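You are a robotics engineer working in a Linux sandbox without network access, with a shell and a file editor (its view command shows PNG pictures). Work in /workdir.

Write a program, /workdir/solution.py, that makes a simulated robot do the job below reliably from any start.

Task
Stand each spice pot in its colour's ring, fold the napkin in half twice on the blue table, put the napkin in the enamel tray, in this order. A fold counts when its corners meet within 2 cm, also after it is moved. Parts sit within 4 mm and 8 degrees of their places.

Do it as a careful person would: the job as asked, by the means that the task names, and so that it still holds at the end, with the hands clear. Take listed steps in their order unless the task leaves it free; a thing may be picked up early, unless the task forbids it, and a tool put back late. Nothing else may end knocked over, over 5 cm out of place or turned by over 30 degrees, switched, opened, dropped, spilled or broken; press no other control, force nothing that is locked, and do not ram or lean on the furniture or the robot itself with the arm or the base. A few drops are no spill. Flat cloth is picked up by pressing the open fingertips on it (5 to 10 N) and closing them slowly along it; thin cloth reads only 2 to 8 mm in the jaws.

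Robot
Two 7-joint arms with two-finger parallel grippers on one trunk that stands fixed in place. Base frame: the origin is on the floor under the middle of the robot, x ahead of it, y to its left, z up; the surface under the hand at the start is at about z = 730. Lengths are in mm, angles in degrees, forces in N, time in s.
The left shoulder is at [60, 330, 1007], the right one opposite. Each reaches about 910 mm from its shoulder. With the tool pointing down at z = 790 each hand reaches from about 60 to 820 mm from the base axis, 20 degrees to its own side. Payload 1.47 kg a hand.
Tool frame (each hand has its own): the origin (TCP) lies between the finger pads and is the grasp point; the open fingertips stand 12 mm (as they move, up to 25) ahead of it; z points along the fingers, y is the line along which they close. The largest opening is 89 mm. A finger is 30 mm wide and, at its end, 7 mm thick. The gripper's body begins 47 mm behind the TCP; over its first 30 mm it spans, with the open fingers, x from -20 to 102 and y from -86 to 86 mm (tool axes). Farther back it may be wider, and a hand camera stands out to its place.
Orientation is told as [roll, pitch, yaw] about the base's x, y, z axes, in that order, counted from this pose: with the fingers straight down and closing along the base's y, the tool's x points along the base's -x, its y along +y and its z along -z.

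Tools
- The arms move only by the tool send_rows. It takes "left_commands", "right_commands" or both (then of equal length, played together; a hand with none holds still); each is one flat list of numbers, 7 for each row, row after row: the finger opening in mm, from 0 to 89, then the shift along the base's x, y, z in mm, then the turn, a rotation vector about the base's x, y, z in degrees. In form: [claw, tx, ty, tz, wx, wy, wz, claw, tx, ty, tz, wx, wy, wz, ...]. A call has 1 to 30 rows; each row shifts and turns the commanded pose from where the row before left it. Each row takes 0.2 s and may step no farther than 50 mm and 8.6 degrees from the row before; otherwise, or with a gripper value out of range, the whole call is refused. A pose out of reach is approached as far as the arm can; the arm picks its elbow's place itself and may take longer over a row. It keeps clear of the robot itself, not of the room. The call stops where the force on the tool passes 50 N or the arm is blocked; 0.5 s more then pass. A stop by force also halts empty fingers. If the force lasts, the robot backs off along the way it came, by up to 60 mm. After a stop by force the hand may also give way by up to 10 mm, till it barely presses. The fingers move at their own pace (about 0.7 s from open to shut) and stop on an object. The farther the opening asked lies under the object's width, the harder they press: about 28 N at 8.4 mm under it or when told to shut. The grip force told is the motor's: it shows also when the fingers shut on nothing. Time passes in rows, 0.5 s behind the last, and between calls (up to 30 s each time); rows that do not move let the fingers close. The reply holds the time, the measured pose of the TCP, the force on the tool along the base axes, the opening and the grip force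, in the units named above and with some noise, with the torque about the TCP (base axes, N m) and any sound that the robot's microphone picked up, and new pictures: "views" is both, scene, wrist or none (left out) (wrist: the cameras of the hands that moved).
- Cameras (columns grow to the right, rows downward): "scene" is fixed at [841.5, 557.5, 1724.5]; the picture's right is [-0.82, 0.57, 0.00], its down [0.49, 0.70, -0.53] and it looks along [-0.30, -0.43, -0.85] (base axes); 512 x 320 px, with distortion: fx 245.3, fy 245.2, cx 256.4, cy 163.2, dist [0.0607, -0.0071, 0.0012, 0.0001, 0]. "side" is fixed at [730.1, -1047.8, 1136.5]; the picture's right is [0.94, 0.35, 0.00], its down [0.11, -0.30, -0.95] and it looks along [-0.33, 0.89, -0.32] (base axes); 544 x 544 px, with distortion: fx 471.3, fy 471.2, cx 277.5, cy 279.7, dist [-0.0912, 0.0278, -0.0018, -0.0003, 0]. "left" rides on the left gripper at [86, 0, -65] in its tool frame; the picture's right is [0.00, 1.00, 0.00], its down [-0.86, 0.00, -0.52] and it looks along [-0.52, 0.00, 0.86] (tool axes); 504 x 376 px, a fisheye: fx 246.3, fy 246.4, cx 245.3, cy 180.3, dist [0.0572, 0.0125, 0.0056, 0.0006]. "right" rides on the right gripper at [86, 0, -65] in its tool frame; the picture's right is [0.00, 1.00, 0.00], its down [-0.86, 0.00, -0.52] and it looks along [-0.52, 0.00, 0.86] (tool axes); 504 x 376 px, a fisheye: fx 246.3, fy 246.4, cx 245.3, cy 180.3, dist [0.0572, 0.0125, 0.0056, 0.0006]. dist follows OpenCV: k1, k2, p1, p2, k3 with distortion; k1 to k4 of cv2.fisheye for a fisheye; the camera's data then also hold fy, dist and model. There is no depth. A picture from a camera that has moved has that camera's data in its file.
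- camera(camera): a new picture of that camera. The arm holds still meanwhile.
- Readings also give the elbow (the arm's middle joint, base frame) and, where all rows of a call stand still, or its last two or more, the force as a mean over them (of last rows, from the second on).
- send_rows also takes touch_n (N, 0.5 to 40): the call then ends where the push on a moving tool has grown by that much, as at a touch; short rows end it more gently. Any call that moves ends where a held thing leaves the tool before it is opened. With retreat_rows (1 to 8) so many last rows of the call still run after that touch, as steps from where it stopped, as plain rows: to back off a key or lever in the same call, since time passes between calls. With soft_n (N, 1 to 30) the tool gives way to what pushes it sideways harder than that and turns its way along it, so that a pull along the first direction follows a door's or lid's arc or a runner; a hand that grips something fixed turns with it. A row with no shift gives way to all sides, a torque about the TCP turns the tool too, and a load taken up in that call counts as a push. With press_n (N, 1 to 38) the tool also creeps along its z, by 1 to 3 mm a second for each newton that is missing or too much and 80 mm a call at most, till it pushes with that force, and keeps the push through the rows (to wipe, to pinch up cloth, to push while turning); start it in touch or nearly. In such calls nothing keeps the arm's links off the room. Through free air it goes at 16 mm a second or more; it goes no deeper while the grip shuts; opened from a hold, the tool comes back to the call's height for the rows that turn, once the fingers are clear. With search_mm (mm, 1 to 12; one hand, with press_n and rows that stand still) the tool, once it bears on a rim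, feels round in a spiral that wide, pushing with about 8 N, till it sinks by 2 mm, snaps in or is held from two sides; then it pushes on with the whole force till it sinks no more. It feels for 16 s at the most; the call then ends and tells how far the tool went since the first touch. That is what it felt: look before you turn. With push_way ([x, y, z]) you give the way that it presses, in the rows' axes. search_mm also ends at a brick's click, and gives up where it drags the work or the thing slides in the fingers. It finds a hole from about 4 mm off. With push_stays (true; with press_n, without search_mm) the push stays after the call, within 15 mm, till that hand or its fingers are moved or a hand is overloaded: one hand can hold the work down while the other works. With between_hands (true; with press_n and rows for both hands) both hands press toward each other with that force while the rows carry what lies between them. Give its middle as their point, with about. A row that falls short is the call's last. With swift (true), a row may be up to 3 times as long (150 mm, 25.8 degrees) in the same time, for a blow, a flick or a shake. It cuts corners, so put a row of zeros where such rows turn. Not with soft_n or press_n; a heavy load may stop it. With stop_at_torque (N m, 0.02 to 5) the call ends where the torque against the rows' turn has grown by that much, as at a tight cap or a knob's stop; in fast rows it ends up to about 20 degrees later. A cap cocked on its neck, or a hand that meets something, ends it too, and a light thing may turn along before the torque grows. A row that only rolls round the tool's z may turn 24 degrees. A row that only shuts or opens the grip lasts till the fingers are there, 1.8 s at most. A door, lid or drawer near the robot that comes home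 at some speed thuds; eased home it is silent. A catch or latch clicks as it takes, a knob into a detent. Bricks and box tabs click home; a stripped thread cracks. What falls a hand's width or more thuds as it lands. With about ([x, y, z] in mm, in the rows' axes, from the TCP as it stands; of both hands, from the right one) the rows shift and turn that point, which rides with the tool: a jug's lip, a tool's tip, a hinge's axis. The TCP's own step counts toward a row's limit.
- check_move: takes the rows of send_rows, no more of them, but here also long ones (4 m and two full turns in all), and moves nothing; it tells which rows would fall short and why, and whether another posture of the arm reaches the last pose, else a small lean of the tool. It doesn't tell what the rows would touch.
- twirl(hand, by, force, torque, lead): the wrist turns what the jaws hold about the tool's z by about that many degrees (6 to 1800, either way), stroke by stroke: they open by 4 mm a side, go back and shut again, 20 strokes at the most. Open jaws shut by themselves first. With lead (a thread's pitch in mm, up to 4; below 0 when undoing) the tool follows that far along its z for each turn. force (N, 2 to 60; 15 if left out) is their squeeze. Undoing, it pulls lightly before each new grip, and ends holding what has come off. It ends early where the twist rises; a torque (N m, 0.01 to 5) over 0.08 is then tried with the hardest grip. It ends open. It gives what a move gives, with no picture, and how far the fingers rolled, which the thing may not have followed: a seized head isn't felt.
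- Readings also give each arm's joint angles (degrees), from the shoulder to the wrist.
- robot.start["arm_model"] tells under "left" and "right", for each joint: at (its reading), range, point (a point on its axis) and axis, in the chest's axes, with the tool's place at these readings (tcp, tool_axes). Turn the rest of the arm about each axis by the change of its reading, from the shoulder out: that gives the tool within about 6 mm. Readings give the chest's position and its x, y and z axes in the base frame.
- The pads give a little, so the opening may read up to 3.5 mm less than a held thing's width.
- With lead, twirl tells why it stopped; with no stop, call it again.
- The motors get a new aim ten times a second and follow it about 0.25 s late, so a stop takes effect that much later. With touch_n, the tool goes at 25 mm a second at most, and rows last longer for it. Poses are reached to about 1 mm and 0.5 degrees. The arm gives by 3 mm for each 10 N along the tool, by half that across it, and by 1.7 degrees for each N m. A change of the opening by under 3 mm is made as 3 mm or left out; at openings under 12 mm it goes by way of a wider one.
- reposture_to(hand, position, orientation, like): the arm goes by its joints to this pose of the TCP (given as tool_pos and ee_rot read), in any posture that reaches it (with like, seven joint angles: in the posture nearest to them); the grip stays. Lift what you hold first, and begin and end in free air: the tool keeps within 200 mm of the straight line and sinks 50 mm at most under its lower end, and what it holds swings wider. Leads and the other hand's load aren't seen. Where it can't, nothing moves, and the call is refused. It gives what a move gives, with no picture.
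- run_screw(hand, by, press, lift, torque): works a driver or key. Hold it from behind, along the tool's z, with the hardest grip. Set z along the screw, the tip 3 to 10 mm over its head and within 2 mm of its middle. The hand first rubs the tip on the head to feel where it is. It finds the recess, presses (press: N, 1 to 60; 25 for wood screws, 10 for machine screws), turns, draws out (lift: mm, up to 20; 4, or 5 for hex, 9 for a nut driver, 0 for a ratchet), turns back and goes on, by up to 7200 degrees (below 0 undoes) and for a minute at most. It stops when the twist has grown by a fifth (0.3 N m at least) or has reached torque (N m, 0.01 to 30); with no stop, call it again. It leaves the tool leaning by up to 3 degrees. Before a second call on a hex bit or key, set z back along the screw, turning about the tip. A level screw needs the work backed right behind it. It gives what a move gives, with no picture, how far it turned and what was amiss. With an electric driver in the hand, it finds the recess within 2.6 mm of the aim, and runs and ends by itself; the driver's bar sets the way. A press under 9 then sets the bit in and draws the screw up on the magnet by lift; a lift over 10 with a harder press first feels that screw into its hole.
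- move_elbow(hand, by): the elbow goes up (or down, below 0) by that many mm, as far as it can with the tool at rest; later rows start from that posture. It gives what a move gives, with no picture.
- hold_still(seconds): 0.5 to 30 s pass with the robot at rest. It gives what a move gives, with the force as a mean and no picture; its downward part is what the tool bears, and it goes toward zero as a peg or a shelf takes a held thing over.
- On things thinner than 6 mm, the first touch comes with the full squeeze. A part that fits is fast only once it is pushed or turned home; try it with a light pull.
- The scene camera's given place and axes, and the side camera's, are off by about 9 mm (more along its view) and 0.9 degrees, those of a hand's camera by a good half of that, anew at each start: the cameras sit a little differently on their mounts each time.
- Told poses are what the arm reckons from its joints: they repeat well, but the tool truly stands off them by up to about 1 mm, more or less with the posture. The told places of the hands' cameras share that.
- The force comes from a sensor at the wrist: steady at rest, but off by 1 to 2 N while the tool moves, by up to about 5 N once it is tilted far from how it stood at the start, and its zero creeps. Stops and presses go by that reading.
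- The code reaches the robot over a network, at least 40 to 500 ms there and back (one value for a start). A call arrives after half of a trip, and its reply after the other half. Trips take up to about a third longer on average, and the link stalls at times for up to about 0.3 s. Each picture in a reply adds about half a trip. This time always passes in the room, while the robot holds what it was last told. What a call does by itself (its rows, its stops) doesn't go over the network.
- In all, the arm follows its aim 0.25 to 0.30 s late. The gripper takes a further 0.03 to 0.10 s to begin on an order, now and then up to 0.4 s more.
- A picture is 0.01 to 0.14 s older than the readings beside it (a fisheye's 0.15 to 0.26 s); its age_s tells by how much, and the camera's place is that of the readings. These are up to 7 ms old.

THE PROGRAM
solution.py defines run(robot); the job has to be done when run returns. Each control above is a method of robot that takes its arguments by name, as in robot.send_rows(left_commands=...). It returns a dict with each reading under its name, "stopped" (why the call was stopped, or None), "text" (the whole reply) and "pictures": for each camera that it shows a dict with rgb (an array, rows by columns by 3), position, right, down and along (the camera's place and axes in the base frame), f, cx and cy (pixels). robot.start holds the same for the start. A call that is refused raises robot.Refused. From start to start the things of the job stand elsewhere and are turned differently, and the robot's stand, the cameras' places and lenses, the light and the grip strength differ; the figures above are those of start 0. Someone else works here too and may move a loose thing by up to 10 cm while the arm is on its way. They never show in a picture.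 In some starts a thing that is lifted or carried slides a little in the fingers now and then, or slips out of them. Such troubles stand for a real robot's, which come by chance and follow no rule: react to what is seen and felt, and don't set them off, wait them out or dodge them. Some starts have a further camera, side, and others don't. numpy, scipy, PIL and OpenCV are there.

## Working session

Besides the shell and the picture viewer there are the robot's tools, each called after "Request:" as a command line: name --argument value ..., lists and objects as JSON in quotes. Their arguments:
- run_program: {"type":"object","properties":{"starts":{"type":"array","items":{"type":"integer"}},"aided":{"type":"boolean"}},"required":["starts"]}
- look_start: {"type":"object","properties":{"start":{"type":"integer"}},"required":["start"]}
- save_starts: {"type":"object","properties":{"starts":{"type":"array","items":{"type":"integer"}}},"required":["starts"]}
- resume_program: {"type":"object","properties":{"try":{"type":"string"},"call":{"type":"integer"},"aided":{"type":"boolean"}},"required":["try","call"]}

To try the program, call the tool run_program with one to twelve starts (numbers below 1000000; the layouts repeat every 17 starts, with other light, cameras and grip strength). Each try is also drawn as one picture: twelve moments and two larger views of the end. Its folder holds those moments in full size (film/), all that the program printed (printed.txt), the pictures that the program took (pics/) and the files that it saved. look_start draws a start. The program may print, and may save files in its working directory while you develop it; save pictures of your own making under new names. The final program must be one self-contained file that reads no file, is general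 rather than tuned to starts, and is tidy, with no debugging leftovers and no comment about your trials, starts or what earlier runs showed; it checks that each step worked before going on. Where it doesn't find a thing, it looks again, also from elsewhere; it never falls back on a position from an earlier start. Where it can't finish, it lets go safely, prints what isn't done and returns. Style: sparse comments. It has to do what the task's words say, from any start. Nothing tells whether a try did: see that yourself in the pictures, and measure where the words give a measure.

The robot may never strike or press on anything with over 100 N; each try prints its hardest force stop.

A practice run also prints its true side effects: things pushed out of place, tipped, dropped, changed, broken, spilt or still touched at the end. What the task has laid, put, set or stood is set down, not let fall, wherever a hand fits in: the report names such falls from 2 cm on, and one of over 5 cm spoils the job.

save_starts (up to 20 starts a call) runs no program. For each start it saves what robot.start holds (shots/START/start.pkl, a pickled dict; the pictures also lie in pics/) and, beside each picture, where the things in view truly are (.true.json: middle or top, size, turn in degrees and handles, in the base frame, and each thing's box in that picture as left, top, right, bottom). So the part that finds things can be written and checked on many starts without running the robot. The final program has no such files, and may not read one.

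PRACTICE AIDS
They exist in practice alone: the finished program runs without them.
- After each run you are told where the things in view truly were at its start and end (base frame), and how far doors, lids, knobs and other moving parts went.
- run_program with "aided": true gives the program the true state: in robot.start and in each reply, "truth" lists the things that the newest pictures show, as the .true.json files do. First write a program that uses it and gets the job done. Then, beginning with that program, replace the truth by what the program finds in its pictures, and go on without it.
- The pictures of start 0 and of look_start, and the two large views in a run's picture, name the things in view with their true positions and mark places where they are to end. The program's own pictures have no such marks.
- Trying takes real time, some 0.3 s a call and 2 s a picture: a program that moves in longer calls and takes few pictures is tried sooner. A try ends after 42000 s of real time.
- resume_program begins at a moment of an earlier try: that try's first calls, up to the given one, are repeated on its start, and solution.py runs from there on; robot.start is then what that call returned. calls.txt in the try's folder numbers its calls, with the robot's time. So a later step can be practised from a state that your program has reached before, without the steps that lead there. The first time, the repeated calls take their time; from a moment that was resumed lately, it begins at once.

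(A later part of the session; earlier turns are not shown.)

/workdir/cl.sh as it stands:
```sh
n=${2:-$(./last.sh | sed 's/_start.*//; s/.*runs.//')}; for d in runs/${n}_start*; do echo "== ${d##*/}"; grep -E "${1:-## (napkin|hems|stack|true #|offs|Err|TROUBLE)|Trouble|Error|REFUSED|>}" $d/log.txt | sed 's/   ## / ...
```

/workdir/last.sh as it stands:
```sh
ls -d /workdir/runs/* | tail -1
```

Request:
run_program --starts '[4,9,2,15]' --aided true

```text
start 4: the program ran to its end; ended at 326 s after 166 calls; force stops 0; side effects: none; picture: runs/093_start4/film.png
truly, at the start (base frame, mm): spice stand middle [520.0, -180.0, 743.0], turned -102.0 degrees; salt pot middle [390.0, -400.0, 758.0], turned -60.0 degrees; pepper pot middle [666.0, -608.0, 758.0], turned 136.0 degrees; chilli pot middle [706.0, -662.0, 758.0], turned -178.0 degrees; turmeric pot middle [277.0, -411.0, 758.0], turned 178.0 degrees; coriander pot middle [477.0, -438.0, 758.0], turned -130.0 degrees; cumin pot middle [597.0, -519.0, 758.0], turned 158.0 degrees; ginger pot middle [571.0, -632.0, 758.0], turned -41.0 degrees; cloves pot middle [288.0, -592.0, 758.0], turned 51.0 degrees; napkin middle [491.0, 373.0, 749.0], its own corners [[404.0, 459.0, 735.0], [394.0, 251.0, 735.0], [563.0, 262.0, 735.0], [578.0, 482.0, 735.0]], 39% lying open; blue table top [640.0, -55.0, 730.0], turned -90.0 degrees; linen tray top [493.0, 372.0, 734.0], turned -86.0 degrees; yellow t-shirt middle [730.0, -47.0, 763.0], its own corners (two of the hem, then the upper outer ends) [[677.0, -126.0, 732.0], [657.0, 49.0, 735.0], [725.0, 20.0, 731.0], [733.0, -69.0, 731.0]], the middle of its top edge [747.0, 17.0, 732.0], 18% lying open; folded teal t-shirt middle [778.0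, -362.0, 761.0], turned -89.0 degrees; folded teal t-shirt middle [789.0, -369.0, 740.0], turned -91.0 degrees; enamel tray middle [493.0, 372.0, 742.0], turned -86.0 degrees
truly, at the end (base frame, mm): spice stand middle [520.0, -180.0, 743.0], turned -102.0 degrees; salt pot middle [390.0, -400.0, 758.0], turned -60.0 degrees; pepper pot middle [666.0, -608.0, 758.0], turned 136.0 degrees; chilli pot middle [706.0, -662.0, 758.0], turned -178.0 degrees; turmeric pot middle [277.0, -411.0, 758.0], turned 178.0 degrees; coriander pot middle [477.0, -438.0, 758.0], turned -130.0 degrees; cumin pot middle [597.0, -519.0, 758.0], turned 158.0 degrees; ginger pot middle [571.0, -632.0, 758.0], turned -41.0 degrees; cloves pot middle [288.0, -592.0, 758.0], turned 51.0 degrees; napkin middle [319.0, 101.0, 733.0], its own corners [[217.0, 266.0, 731.0], [239.0, 271.0, 740.0], [245.0, -62.0, 743.0], [247.0, -68.0, 731.0]], 52% lying open; blue table top [640.0, -55.0, 730.0], turned -90.0 degrees; linen tray top [345.0, 425.0, 734.0], turned 180.0 degrees; enamel tray middle [345.0, 425.0, 742.0], turned 180.0 degrees
truly, parts that move: door lever turns from 0 (shut) to 40 (open) degrees: -0 at the start, -0 to -0 on the way, -0 at the end

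start 9: the program ran to its end; ended at 278 s after 154 calls; force stops 0; side effects: none; picture: runs/093_start9/film.png
truly, at the start (base frame, mm): spice stand middle [365.0, -83.0, 743.0], turned -75.0 degrees; salt pot middle [629.0, -449.0, 758.0], turned 20.0 degrees; pepper pot middle [495.0, -322.0, 758.0], turned -151.0 degrees; chilli pot middle [564.0, -317.0, 758.0], turned -179.0 degrees; turmeric pot middle [564.0, -450.0, 758.0], turned -147.0 degrees; coriander pot middle [709.0, -468.0, 758.0], turned 117.0 degrees; cumin pot middle [386.0, -358.0, 758.0], turned 105.0 degrees; ginger pot middle [588.0, -542.0, 758.0], turned -155.0 degrees; cloves pot middle [785.0, -541.0, 758.0], turned -26.0 degrees; napkin middle [664.0, 390.0, 749.0], its own corners [[614.0, 502.0, 735.0], [529.0, 312.0, 735.0], [691.0, 260.0, 735.0], [785.0, 460.0, 735.0]], 39% lying open; blue table top [640.0, 45.0, 730.0], turned -90.0 degrees; linen tray top [666.0, 388.0, 734.0], turned -107.0 degrees; enamel tray middle [666.0, 388.0, 742.0], turned -107.0 degrees; yellow t-shirt middle [730.0, 53.0, 763.0], its own corners (two of the hem, then the upper outer ends) [[677.0, -26.0, 732.0], [657.0, 149.0, 735.0], [725.0, 120.0, 731.0], [733.0, 31.0, 731.0]], the middle of its top edge [747.0, 117.0, 732.0], 18% lying open; folded teal t-shirt middle [778.0, -262.0, 761.0], turned -89.0 degrees; folded teal t-shirt middle [789.0, -269.0, 740.0], turned -91.0 degrees
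truly, at the end (base frame, mm): spice stand middle [365.0, -119.0, 743.0], turned -77.0 degrees; salt pot middle [629.0, -449.0, 758.0], turned 20.0 degrees; pepper pot middle [495.0, -322.0, 758.0], turned -151.0 degrees; chilli pot middle [564.0, -317.0, 758.0], turned -179.0 degrees; turmeric pot middle [564.0, -450.0, 758.0], turned -147.0 degrees; coriander pot middle [709.0, -468.0, 758.0], turned 117.0 degrees; cumin pot middle [386.0, -358.0, 758.0], turned 105.0 degrees; ginger pot middle [588.0, -542.0, 758.0], turned -155.0 degrees; cloves pot middle [785.0, -541.0, 758.0], turned -26.0 degrees; napkin middle [332.0, 167.0, 732.0], its own corners [[240.0, 339.0, 731.0], [254.0, 333.0, 740.0], [257.0, 2.0, 739.0], [251.0, 4.0, 731.0]], 52% lying open; blue table top [640.0, 45.0, 730.0], turned -90.0 degrees; linen tray top [345.0, 482.0, 734.0], turned -179.0 degrees; enamel tray middle [345.0, 482.0, 742.0], turned -179.0 degrees; inner sleeve middle [470.0, -665.0, 767.0], turned 0.0 degrees

start 2: the program ran to its end; ended at 328 s after 171 calls; force stops 1, the hardest at 192 N; side effects: none; picture: runs/093_start2/film.png
truly, at the start (base frame, mm): spice stand middle [514.0, -298.0, 743.0], turned 176.0 degrees; salt pot middle [367.0, -503.0, 758.0], turned -76.0 degrees; pepper pot middle [532.0, -655.0, 758.0], turned 164.0 degrees; chilli pot middle [541.0, -731.0, 758.0], turned -15.0 degrees; turmeric pot middle [614.0, -700.0, 758.0], turned -127.0 degrees; coriander pot middle [454.0, -649.0, 758.0], turned 37.0 degrees; cumin pot middle [535.0, -518.0, 758.0], turned -99.0 degrees; ginger pot middle [603.0, -558.0, 758.0], turned 146.0 degrees; cloves pot middle [541.0, -454.0, 758.0], turned 142.0 degrees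; napkin middle [522.0, 131.0, 749.0], its own corners [[462.0, 237.0, 735.0], [395.0, 40.0, 735.0], [561.0, 4.0, 735.0], [635.0, 212.0, 735.0]], 39% lying open; blue table top [640.0, -155.0, 730.0], turned -90.0 degrees; linen tray top [524.0, 129.0, 734.0], turned -102.0 degrees; enamel tray middle [524.0, 129.0, 742.0], turned -102.0 degrees; yellow t-shirt middle [730.0, -147.0, 763.0], its own corners (two of the hem, then the upper outer ends) [[677.0, -226.0, 732.0], [657.0, -51.0, 735.0], [725.0, -80.0, 731.0], [733.0, -169.0, 731.0]], the middle of its top edge [747.0, -83.0, 732.0], 18% lying open; folded teal t-shirt middle [778.0, -462.0, 761.0], turned -89.0 degrees; folded teal t-shirt middle [789.0, -469.0, 740.0], turned -91.0 degrees
truly, at the end (base frame, mm): spice stand middle [514.0, -298.0, 743.0], turned 176.0 degrees; salt pot middle [367.0, -503.0, 758.0], turned -76.0 degrees; pepper pot middle [532.0, -655.0, 758.0], turned 164.0 degrees; chilli pot middle [541.0, -731.0, 758.0], turned -15.0 degrees; turmeric pot middle [614.0, -700.0, 758.0], turned -127.0 degrees; coriander pot middle [454.0, -649.0, 758.0], turned 37.0 degrees; cumin pot middle [535.0, -518.0, 758.0], turned -99.0 degrees; ginger pot middle [603.0, -558.0, 758.0], turned 146.0 degrees; cloves pot middle [541.0, -454.0, 758.0], turned 142.0 degrees; napkin middle [327.0, 23.0, 732.0], its own corners [[234.0, 189.0, 731.0], [236.0, 178.0, 747.0], [268.0, -152.0, 738.0], [257.0, -144.0, 732.0]], 51% lying open; blue table top [640.0, -155.0, 730.0], turned -90.0 degrees; linen tray top [353.0, 322.0, 734.0], turned -180.0 degrees; enamel tray middle [353.0, 322.0, 742.0], turned -180.0 degrees

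start 15: the program ran to its end; ended at 123 s after 66 calls; force stops 0; side effects: napkin is still touched; picture: runs/093_start15/film.png
truly, at the start (base frame, mm): spice stand middle [650.0, -391.0, 743.0], turned -77.0 degrees; salt pot middle [413.0, -524.0, 758.0], turned 95.0 degrees; pepper pot middle [519.0, -329.0, 758.0], turned -123.0 degrees; chilli pot middle [714.0, -636.0, 758.0], turned 126.0 degrees; turmeric pot middle [543.0, -541.0, 758.0], turned 133.0 degrees; coriander pot middle [630.0, -660.0, 758.0], turned -19.0 degrees; cumin pot middle [616.0, -544.0, 758.0], turned 2.0 degrees; ginger pot middle [800.0, -594.0, 758.0], turned -154.0 degrees; cloves pot middle [716.0, -559.0, 758.0], turned 58.0 degrees; napkin middle [636.0, 306.0, 749.0], its own corners [[569.0, 408.0, 735.0], [516.0, 207.0, 735.0], [684.0, 183.0, 735.0], [744.0, 395.0, 735.0]], 39% lying open; blue table top [740.0, -55.0, 730.0], turned -90.0 degrees; linen tray top [638.0, 304.0, 734.0], turned -98.0 degrees; enamel tray middle [638.0, 304.0, 742.0], turned -98.0 degrees; yellow t-shirt middle [830.0, -47.0, 763.0], its own corners (two of the hem, then the upper outer ends) [[777.0, -126.0, 732.0], [757.0, 49.0, 735.0], [825.0, 20.0, 731.0], [833.0, -69.0, 731.0]], the middle of its top edge [847.0, 17.0, 732.0], 18% lying open
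truly, at the end (base frame, mm): spice stand middle [650.0, -391.0, 743.0], turned -77.0 degrees; salt pot middle [413.0, -524.0, 758.0], turned 95.0 degrees; pepper pot middle [519.0, -329.0, 758.0], turned -123.0 degrees; chilli pot middle [714.0, -636.0, 758.0], turned 126.0 degrees; turmeric pot middle [543.0, -541.0, 758.0], turned 133.0 degrees; coriander pot middle [630.0, -660.0, 758.0], turned -19.0 degrees; cumin pot middle [616.0, -544.0, 758.0], turned 2.0 degrees; ginger pot middle [800.0, -594.0, 758.0], turned -154.0 degrees; cloves pot middle [716.0, -559.0, 758.0], turned 58.0 degrees; napkin middle [318.0, -133.0, 853.0], its own corners [[296.0, -55.0, 733.0], [280.0, -140.0, 785.0], [311.0, -136.0, 1039.0], [309.0, -219.0, 762.0]], 14% lying open; blue table top [740.0, -55.0, 730.0], turned -90.0 degrees; linen tray top [451.0, 386.0, 734.0], turned -179.0 degrees; enamel tray middle [451.0, 386.0, 742.0], turned -179.0 degrees
truly, parts that move: door lever turns from 0 (shut) to 40 (open) degrees: -0 at the start, -0 to -0 on the way, -0 at the end
```

```bash
cd /workdir; ./cl.sh
```

```text
== 093_start15
Error Traceback (most recent call last):
spy.Trouble: the napkin slipped from the fingers
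== 093_start2
napkin 0.85 True [[316,188],[587,152],[612,-183],[277,-138]]
napkin 0.85 True [[320,192],[587,152],[611,-183],[277,-137]]
napkin 0.94 True [[252,168],[580,152],[578,-174],[251,-167]]
napkin 0.96 True [[249,170],[582,167],[587,-164],[255,-162]]
hems [[14.0,12.1],[3.8,13.9],[7.1,5.4],[17.2,4.0]]
stack [236.5 191.6] [250.6 178.2] [14. 13.4] 0.36
true #149 {0: [1,3,1],1: [13,19,15]}
stack [234.3 195.5] [234. 182.4] [-0.4 13.1] 0.36
true #160 {0: [0,7,1],1: [2,18,17]}
stack [234.1 195.5] [234.1 182.6] [-0.1 13. ] 0.36
true #169 {0: [0,7,1],1: [2,18,17]}
 > stops so far: 1,the hardest at 192 N
Error Traceback (most recent call last):
spy.Trouble: a hand could not get over the napkin
== 093_start4
napkin 0.79 True [[331,263],[606,248],[591,-86],[325,-72]]
napkin 0.79 True [[332,266],[606,248],[590,-87],[325,-71]]
napkin 0.95 True [[249,268],[577,259],[575,-69],[250,-68]]
napkin 0.97 True [[246,268],[580,267],[581,-66],[251,-67]]
hems [[11.9,9.5],[5.2,12.4],[6.7,7.3],[16.4,3.7]]
stack [235.6 271.7] [258.7 270.8] [23.1 1. ] 0.36
true #155 {0: [2,3,1],1: [27,0,12]}
stack [216.1 269.8] [234.1 270.7] [18. -0.9] 0.35
true #166 {0: [1,4,1],1: [23,-1,10]}
Error Traceback (most recent call last):
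spy.Trouble: a hand could not get over the napkin
== 093_start9
napkin 0.79 True [[309,304],[595,293],[591,-12],[323,-33]]
napkin 0.79 True [[312,308],[596,293],[590,-13],[323,-34]]
napkin 0.96 True [[242,328],[574,313],[573,-9],[248,-10]]
napkin 0.97 True [[241,333],[580,325],[578,-6],[251,-5]]
hems [[15.4,12.0],[4.9,14.7],[6.8,5.1],[16.0,3.7]]
stack [238.4 342. ] [252.5 336.7] [14.1 5.4] 0.36
true #154 {0: [2,3,1],1: [16,9,10]}
Error Traceback (most recent call last):
spy.Trouble: a hand could not get over the napkin
```

```bash
cd /workdir && ls && wc -l m[0-9]_*.py && cat m1_motion.py
```

```text
__pycache__
cam.py
cl.sh
cloth_driver.py
crop.py
dev.py
ds.py
dump.py
dump2.py
dv.py
dv_old.py
exp1.py
full_aided.py
kin.py
last.sh
lat.py
m1_motion.py
m1_old.bak
m2_sight.py
m3_pots.py
m4_spices.py
m5_linen.py
m6_cloth.py
m6_old.bak
m7_job.py
map.py
mont.py
o.sh
oo.sh
orth.py
pics
pl.sh
pots_driver.py
q.txt
runs
shots
show.sh
solution.py
spy.py
start0
t1.py
t10.py
t11.py
t12.py
t13.py
t14.py
t15.py
t16.py
t17.py
t2.py
t3.py
t4.py
t5.py
t6.py
t7.py
t8.py
t9.py
truth.py
v
v.sh
vv.py
wr.py
wx.py
xp.py
zoom.py
  226 m1_motion.py
  143 m2_sight.py
  176 m3_pots.py
  315 m4_spices.py
  151 m5_linen.py
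  211 m6_cloth.py
  239 m7_job.py
 1461 total
from itertools import permutations

import numpy as np
import cv2
from scipy import ndimage as ndi
from scipy.optimize import least_squares, linear_sum_assignment
from scipy.spatial.transform import Rotation

HANDS = ("left", "right")
SIDE = {"left": 1, "right": -1}
DOWN = np.diag([-1.0, 1.0, -1.0])
UP = np.array([0.0, 0.0, 1.0])
STILL = [0] * 6
OPEN = 88
TABLE = 730
HIGH = TABLE + 160


class Trouble(Exception):
    pass


def norm(v):
    return float(np.linalg.norm(v))


def unit(v):
    return np.asarray(v, float) / (norm(v) + 1e-9)


def heading(v):
    return float(np.degrees(np.arctan2(v[1], v[0])))


def way(angle):
    return np.array([np.cos(np.radians(angle)), np.sin(np.radians(angle))])


def across(v):
    return np.array([-v[1], v[0]])


def wrap(angle, period=360):
    return (angle + period / 2) % period - period / 2


def at(xy, z):
    return np.array([xy[0], xy[1], z], float)


def turn(vector):
    return Rotation.from_rotvec(vector, degrees=True).as_matrix()


def facing(angle, lean=0.0, toward=None):
    """Tool pointing down, its camera on the side `angle`, its fingertips leaning out `toward`."""
    toward = angle if toward is None else toward
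    return turn(-lean * at(across(way(toward)), 0)) @ turn((angle + 180) * UP) @ DOWN


def reach_of_tips(opening):
    return float(np.interp(opening, [0, 20, 40, 60, 75, 89], [25, 26, 24.8, 21.7, 17.6, 12.5]))


def tips(xy, z, angle, opening=0, lean=0.0, toward=None):
    """Place, axes and opening of a hand whose fingertips stand at xy, z."""
    R = facing(angle, lean, toward)
    return at(xy, z) - R[:, 2] * reach_of_tips(opening), R, opening


def row(pose, goal):
    """The row that leads from one (place, axes, opening) to another."""
    return [goal[2], *(goal[0] - pose[0]), *Rotation.from_matrix(goal[1] @ pose[1].T).as_rotvec(degrees=True)]


def need(done, what):
    if not done:
        raise Trouble(what)


class Arm:
    def __init__(self, model, start):
        axes, chest = np.array(start["chest axes"], float), np.array(start["chest position"], float)
        self.zero, self.range = np.array(model["at"], float), np.array(model["range"], float)
        self.points = np.array(model["point"]) @ axes + chest
        self.axes = np.array([unit(a) for a in np.array(model["axis"]) @ axes])
        self.tcp = np.array(model["tcp"]) @ axes + chest
        self.tool = (np.array(model["tool_axes"]) @ axes).T
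        self.shoulder = self.points[1]

    def forward(self, q):
        R, t, points, axes = np.eye(3), np.zeros(3), [], []
        for point, axis, angle in zip(self.points, self.axes, q - self.zero):
            points.append(R @ point + t)
            axes.append(R @ axis)
            Q = cv2.Rodrigues(axes[-1] * np.radians(angle))[0]
            R, t = Q @ R, Q @ (t - points[-1]) + points[-1]
        return R @ self.tcp + t, R @ self.tool, np.array(points), np.array(axes)

    def posture(self, p, R, wrist=25, elbow=0):
        """Joint angles for this pose, or None: the last joint near `wrist`, the elbow `elbow` mm out to the left."""
        out = p - self.shoulder
        side = at(across(unit(out[:2])), 0)
        q = np.array([heading(out) * np.sign(self.axes[0, 2]), 10, 0, 100, 0, 70, 0.0])
        if elbow:
            q[:3] += [-60, 25, 60]
        _, now, _, axes = self.forward(q)
        q[6] = Rotation.from_matrix(R @ now.T).as_rotvec(degrees=True) @ axes[6]
        for _ in range(40):
            x, now, points, axes = self.forward(q)
            if elbow:
                off, slope = elbow - (points[3] - self.shoulder) @ side, np.cross(axes[:3], points[3] - points[:3]) @ side
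            else:
                off, slope = -200 * np.radians(q[2]), [0, 0, 200]
            error = np.r_[p - x, 200 * Rotation.from_matrix(R @ now.T).as_rotvec(), off]
            if norm(error) < 1:
                q[6] = wrap(q[6] - wrist) + wrist
                return q
            J = np.vstack([np.cross(axes, x - points).T, 200 * axes.T, np.r_[slope, 0, 0, 0, 0]])
            dq = np.degrees(J.T @ np.linalg.solve(J @ J.T + 200 * np.eye(7), error))
            q += dq * min(1, 20 / np.abs(dq).max())
            q[:6] = np.clip(q[:6], self.range[:6, 0] + 3, self.range[:6, 1] - 3)
            q[3] = max(q[3], 28)
        return None

    def reaches(self, p, R):
        q = self.posture(p, R, wrist=0)
        return q is not None and abs(q[6]) < 165


class Rig:
    def __init__(self, robot):
        self.robot, self.state = robot, robot.start
        self.arm = {h: Arm(robot.start["arm_model"][h], robot.start) for h in HANDS}
        self.claw = {h: OPEN if self.gap(h) > 80 else self.gap(h) * (self.gap(h) > 15) for h in HANDS}

    def place(self, hand):
        return np.array(self.state[hand + "_tool_pos"], float)

    def axes(self, hand):
        return Rotation.from_euler("xyz", self.state[hand + "_ee_rot"], degrees=True).as_matrix() @ DOWN

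    def gap(self, hand):
        return self.state[hand + "_finger_gap"]

    def force(self, hand):
        return np.array(self.state[hand + "_contact_force"], float)

    def joints(self, hand):
        return np.array(self.state[hand + "_joint angles"], float)

    def rows(self, rows, **options):
        """Plays rows; tells whether they all ran."""
        for hand, table in rows.items():
            table = np.array(table, float).reshape(-1, 7)
            self.claw[hand] = table[-1, 0]
            options[hand + "_commands"] = table.ravel().tolist()
        self.state = self.robot.send_rows(**options)
        return not self.state["stopped"] and "out of reach" not in self.state["text"]

    def move(self, paths, step=45, **options):
        """Each hand runs through its list of (place, axes, opening); what is left out stays."""
        now = {h: (self.place(h), self.axes(h), self.claw[h]) for h in paths}
        rows = {h: [] for h in paths}
        for goals in zip(*paths.values()):
            legs = {}
            for hand, goal in zip(paths, goals):
                goal = [a if b is None else b for a, b in zip(now[hand], [*goal, None, None])]
                spin = Rotation.from_matrix(goal[1] @ now[hand][1].T).as_rotvec(degrees=True)
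                legs[hand] = np.r_[np.asarray(goal[0], float) - now[hand][0], spin]
                now[hand] = goal
            n = int(np.ceil(max(max(norm(d[:3]) / step, norm(d[3:]) / 8, 1) for d in legs.values())))
            for hand, leg in legs.items():
                rows[hand] += [[now[hand][2], *(leg / n)]] * n
        count = len(next(iter(rows.values())))
        return all(self.rows({h: r[k:k + 30] for h, r in rows.items()}, **options) for k in range(0, count, 30))

    def go(self, hand, place=None, axes=None, opening=None, **options):
        return self.move({hand: [(place, axes, opening)]}, **options)

    def grip(self, hands, opening, **options):
        return self.rows({h: [[opening, 0, 0, 0, 0, 0, 0]] * 2 for h in hands}, **options)

    def swing(self, hand, place, axes, **manner):
        """Through free air to a pose, with the elbow up and the wrist unwound."""
        place = np.asarray(place, float)
        q = self.arm[hand].posture(place, axes, **manner)
        if q is None:
            return False
        q[6] = np.clip(q[6], -172, 172)
        rot = Rotation.from_matrix(axes @ DOWN).as_euler("xyz", degrees=True)
        try:
            self.state = self.robot.reposture_to(
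                hand=hand, position=place.tolist(), orientation=rot.tolist(), like=q.tolist())
        except self.robot.Refused:
            return False
        return not self.state["stopped"] and norm(self.place(hand) - place) < 8

    def fly(self, hand, place, axes):
        """Up, over and down to a pose."""
        self.rise([hand], HIGH)
        return self.swing(hand, at(place, max(place[2], HIGH)), axes) and (place[2] >= HIGH or self.go(hand, place))

    def flies(self, hand, place, axes):
        return all(self.arm[hand].reaches(at(place, z), axes) for z in {max(place[2], HIGH), place[2]})

    def bearing(self, hand, xy):
        return heading(xy[:2] - self.arm[hand].shoulder[:2])

    def reaching(self, hand, xy, z, angle, opening=0):
        """Like tips, but leaning where the upright tool would be too far from the shoulder or too near."""
        out = xy - self.arm[hand].shoulder[:2]
        upright = np.clip(norm(out), 190, np.interp(z, [735, 875, 1035, 1100], [705, 690, 640, 605]))
        return tips(xy, z, angle, opening, np.clip((norm(out) - upright) / 3.3, -20, 40), heading(out))

    def rise(self, hands, z=880):
        low = [h for h in hands if self.place(h)[2] < z - 5]
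        return not low or self.move({h: [(at(self.place(h), z),)] for h in low})

    def rest(self, hand):
        """Out of the other hand's way."""
        goal = np.array([330, SIDE[hand] * 400, 1000.0])
        if norm(self.place(hand) - goal) > 30:
            self.rise([hand])
            if not self.swing(hand, goal, facing(SIDE[hand] * 90)):
                self.go(hand, goal)
```

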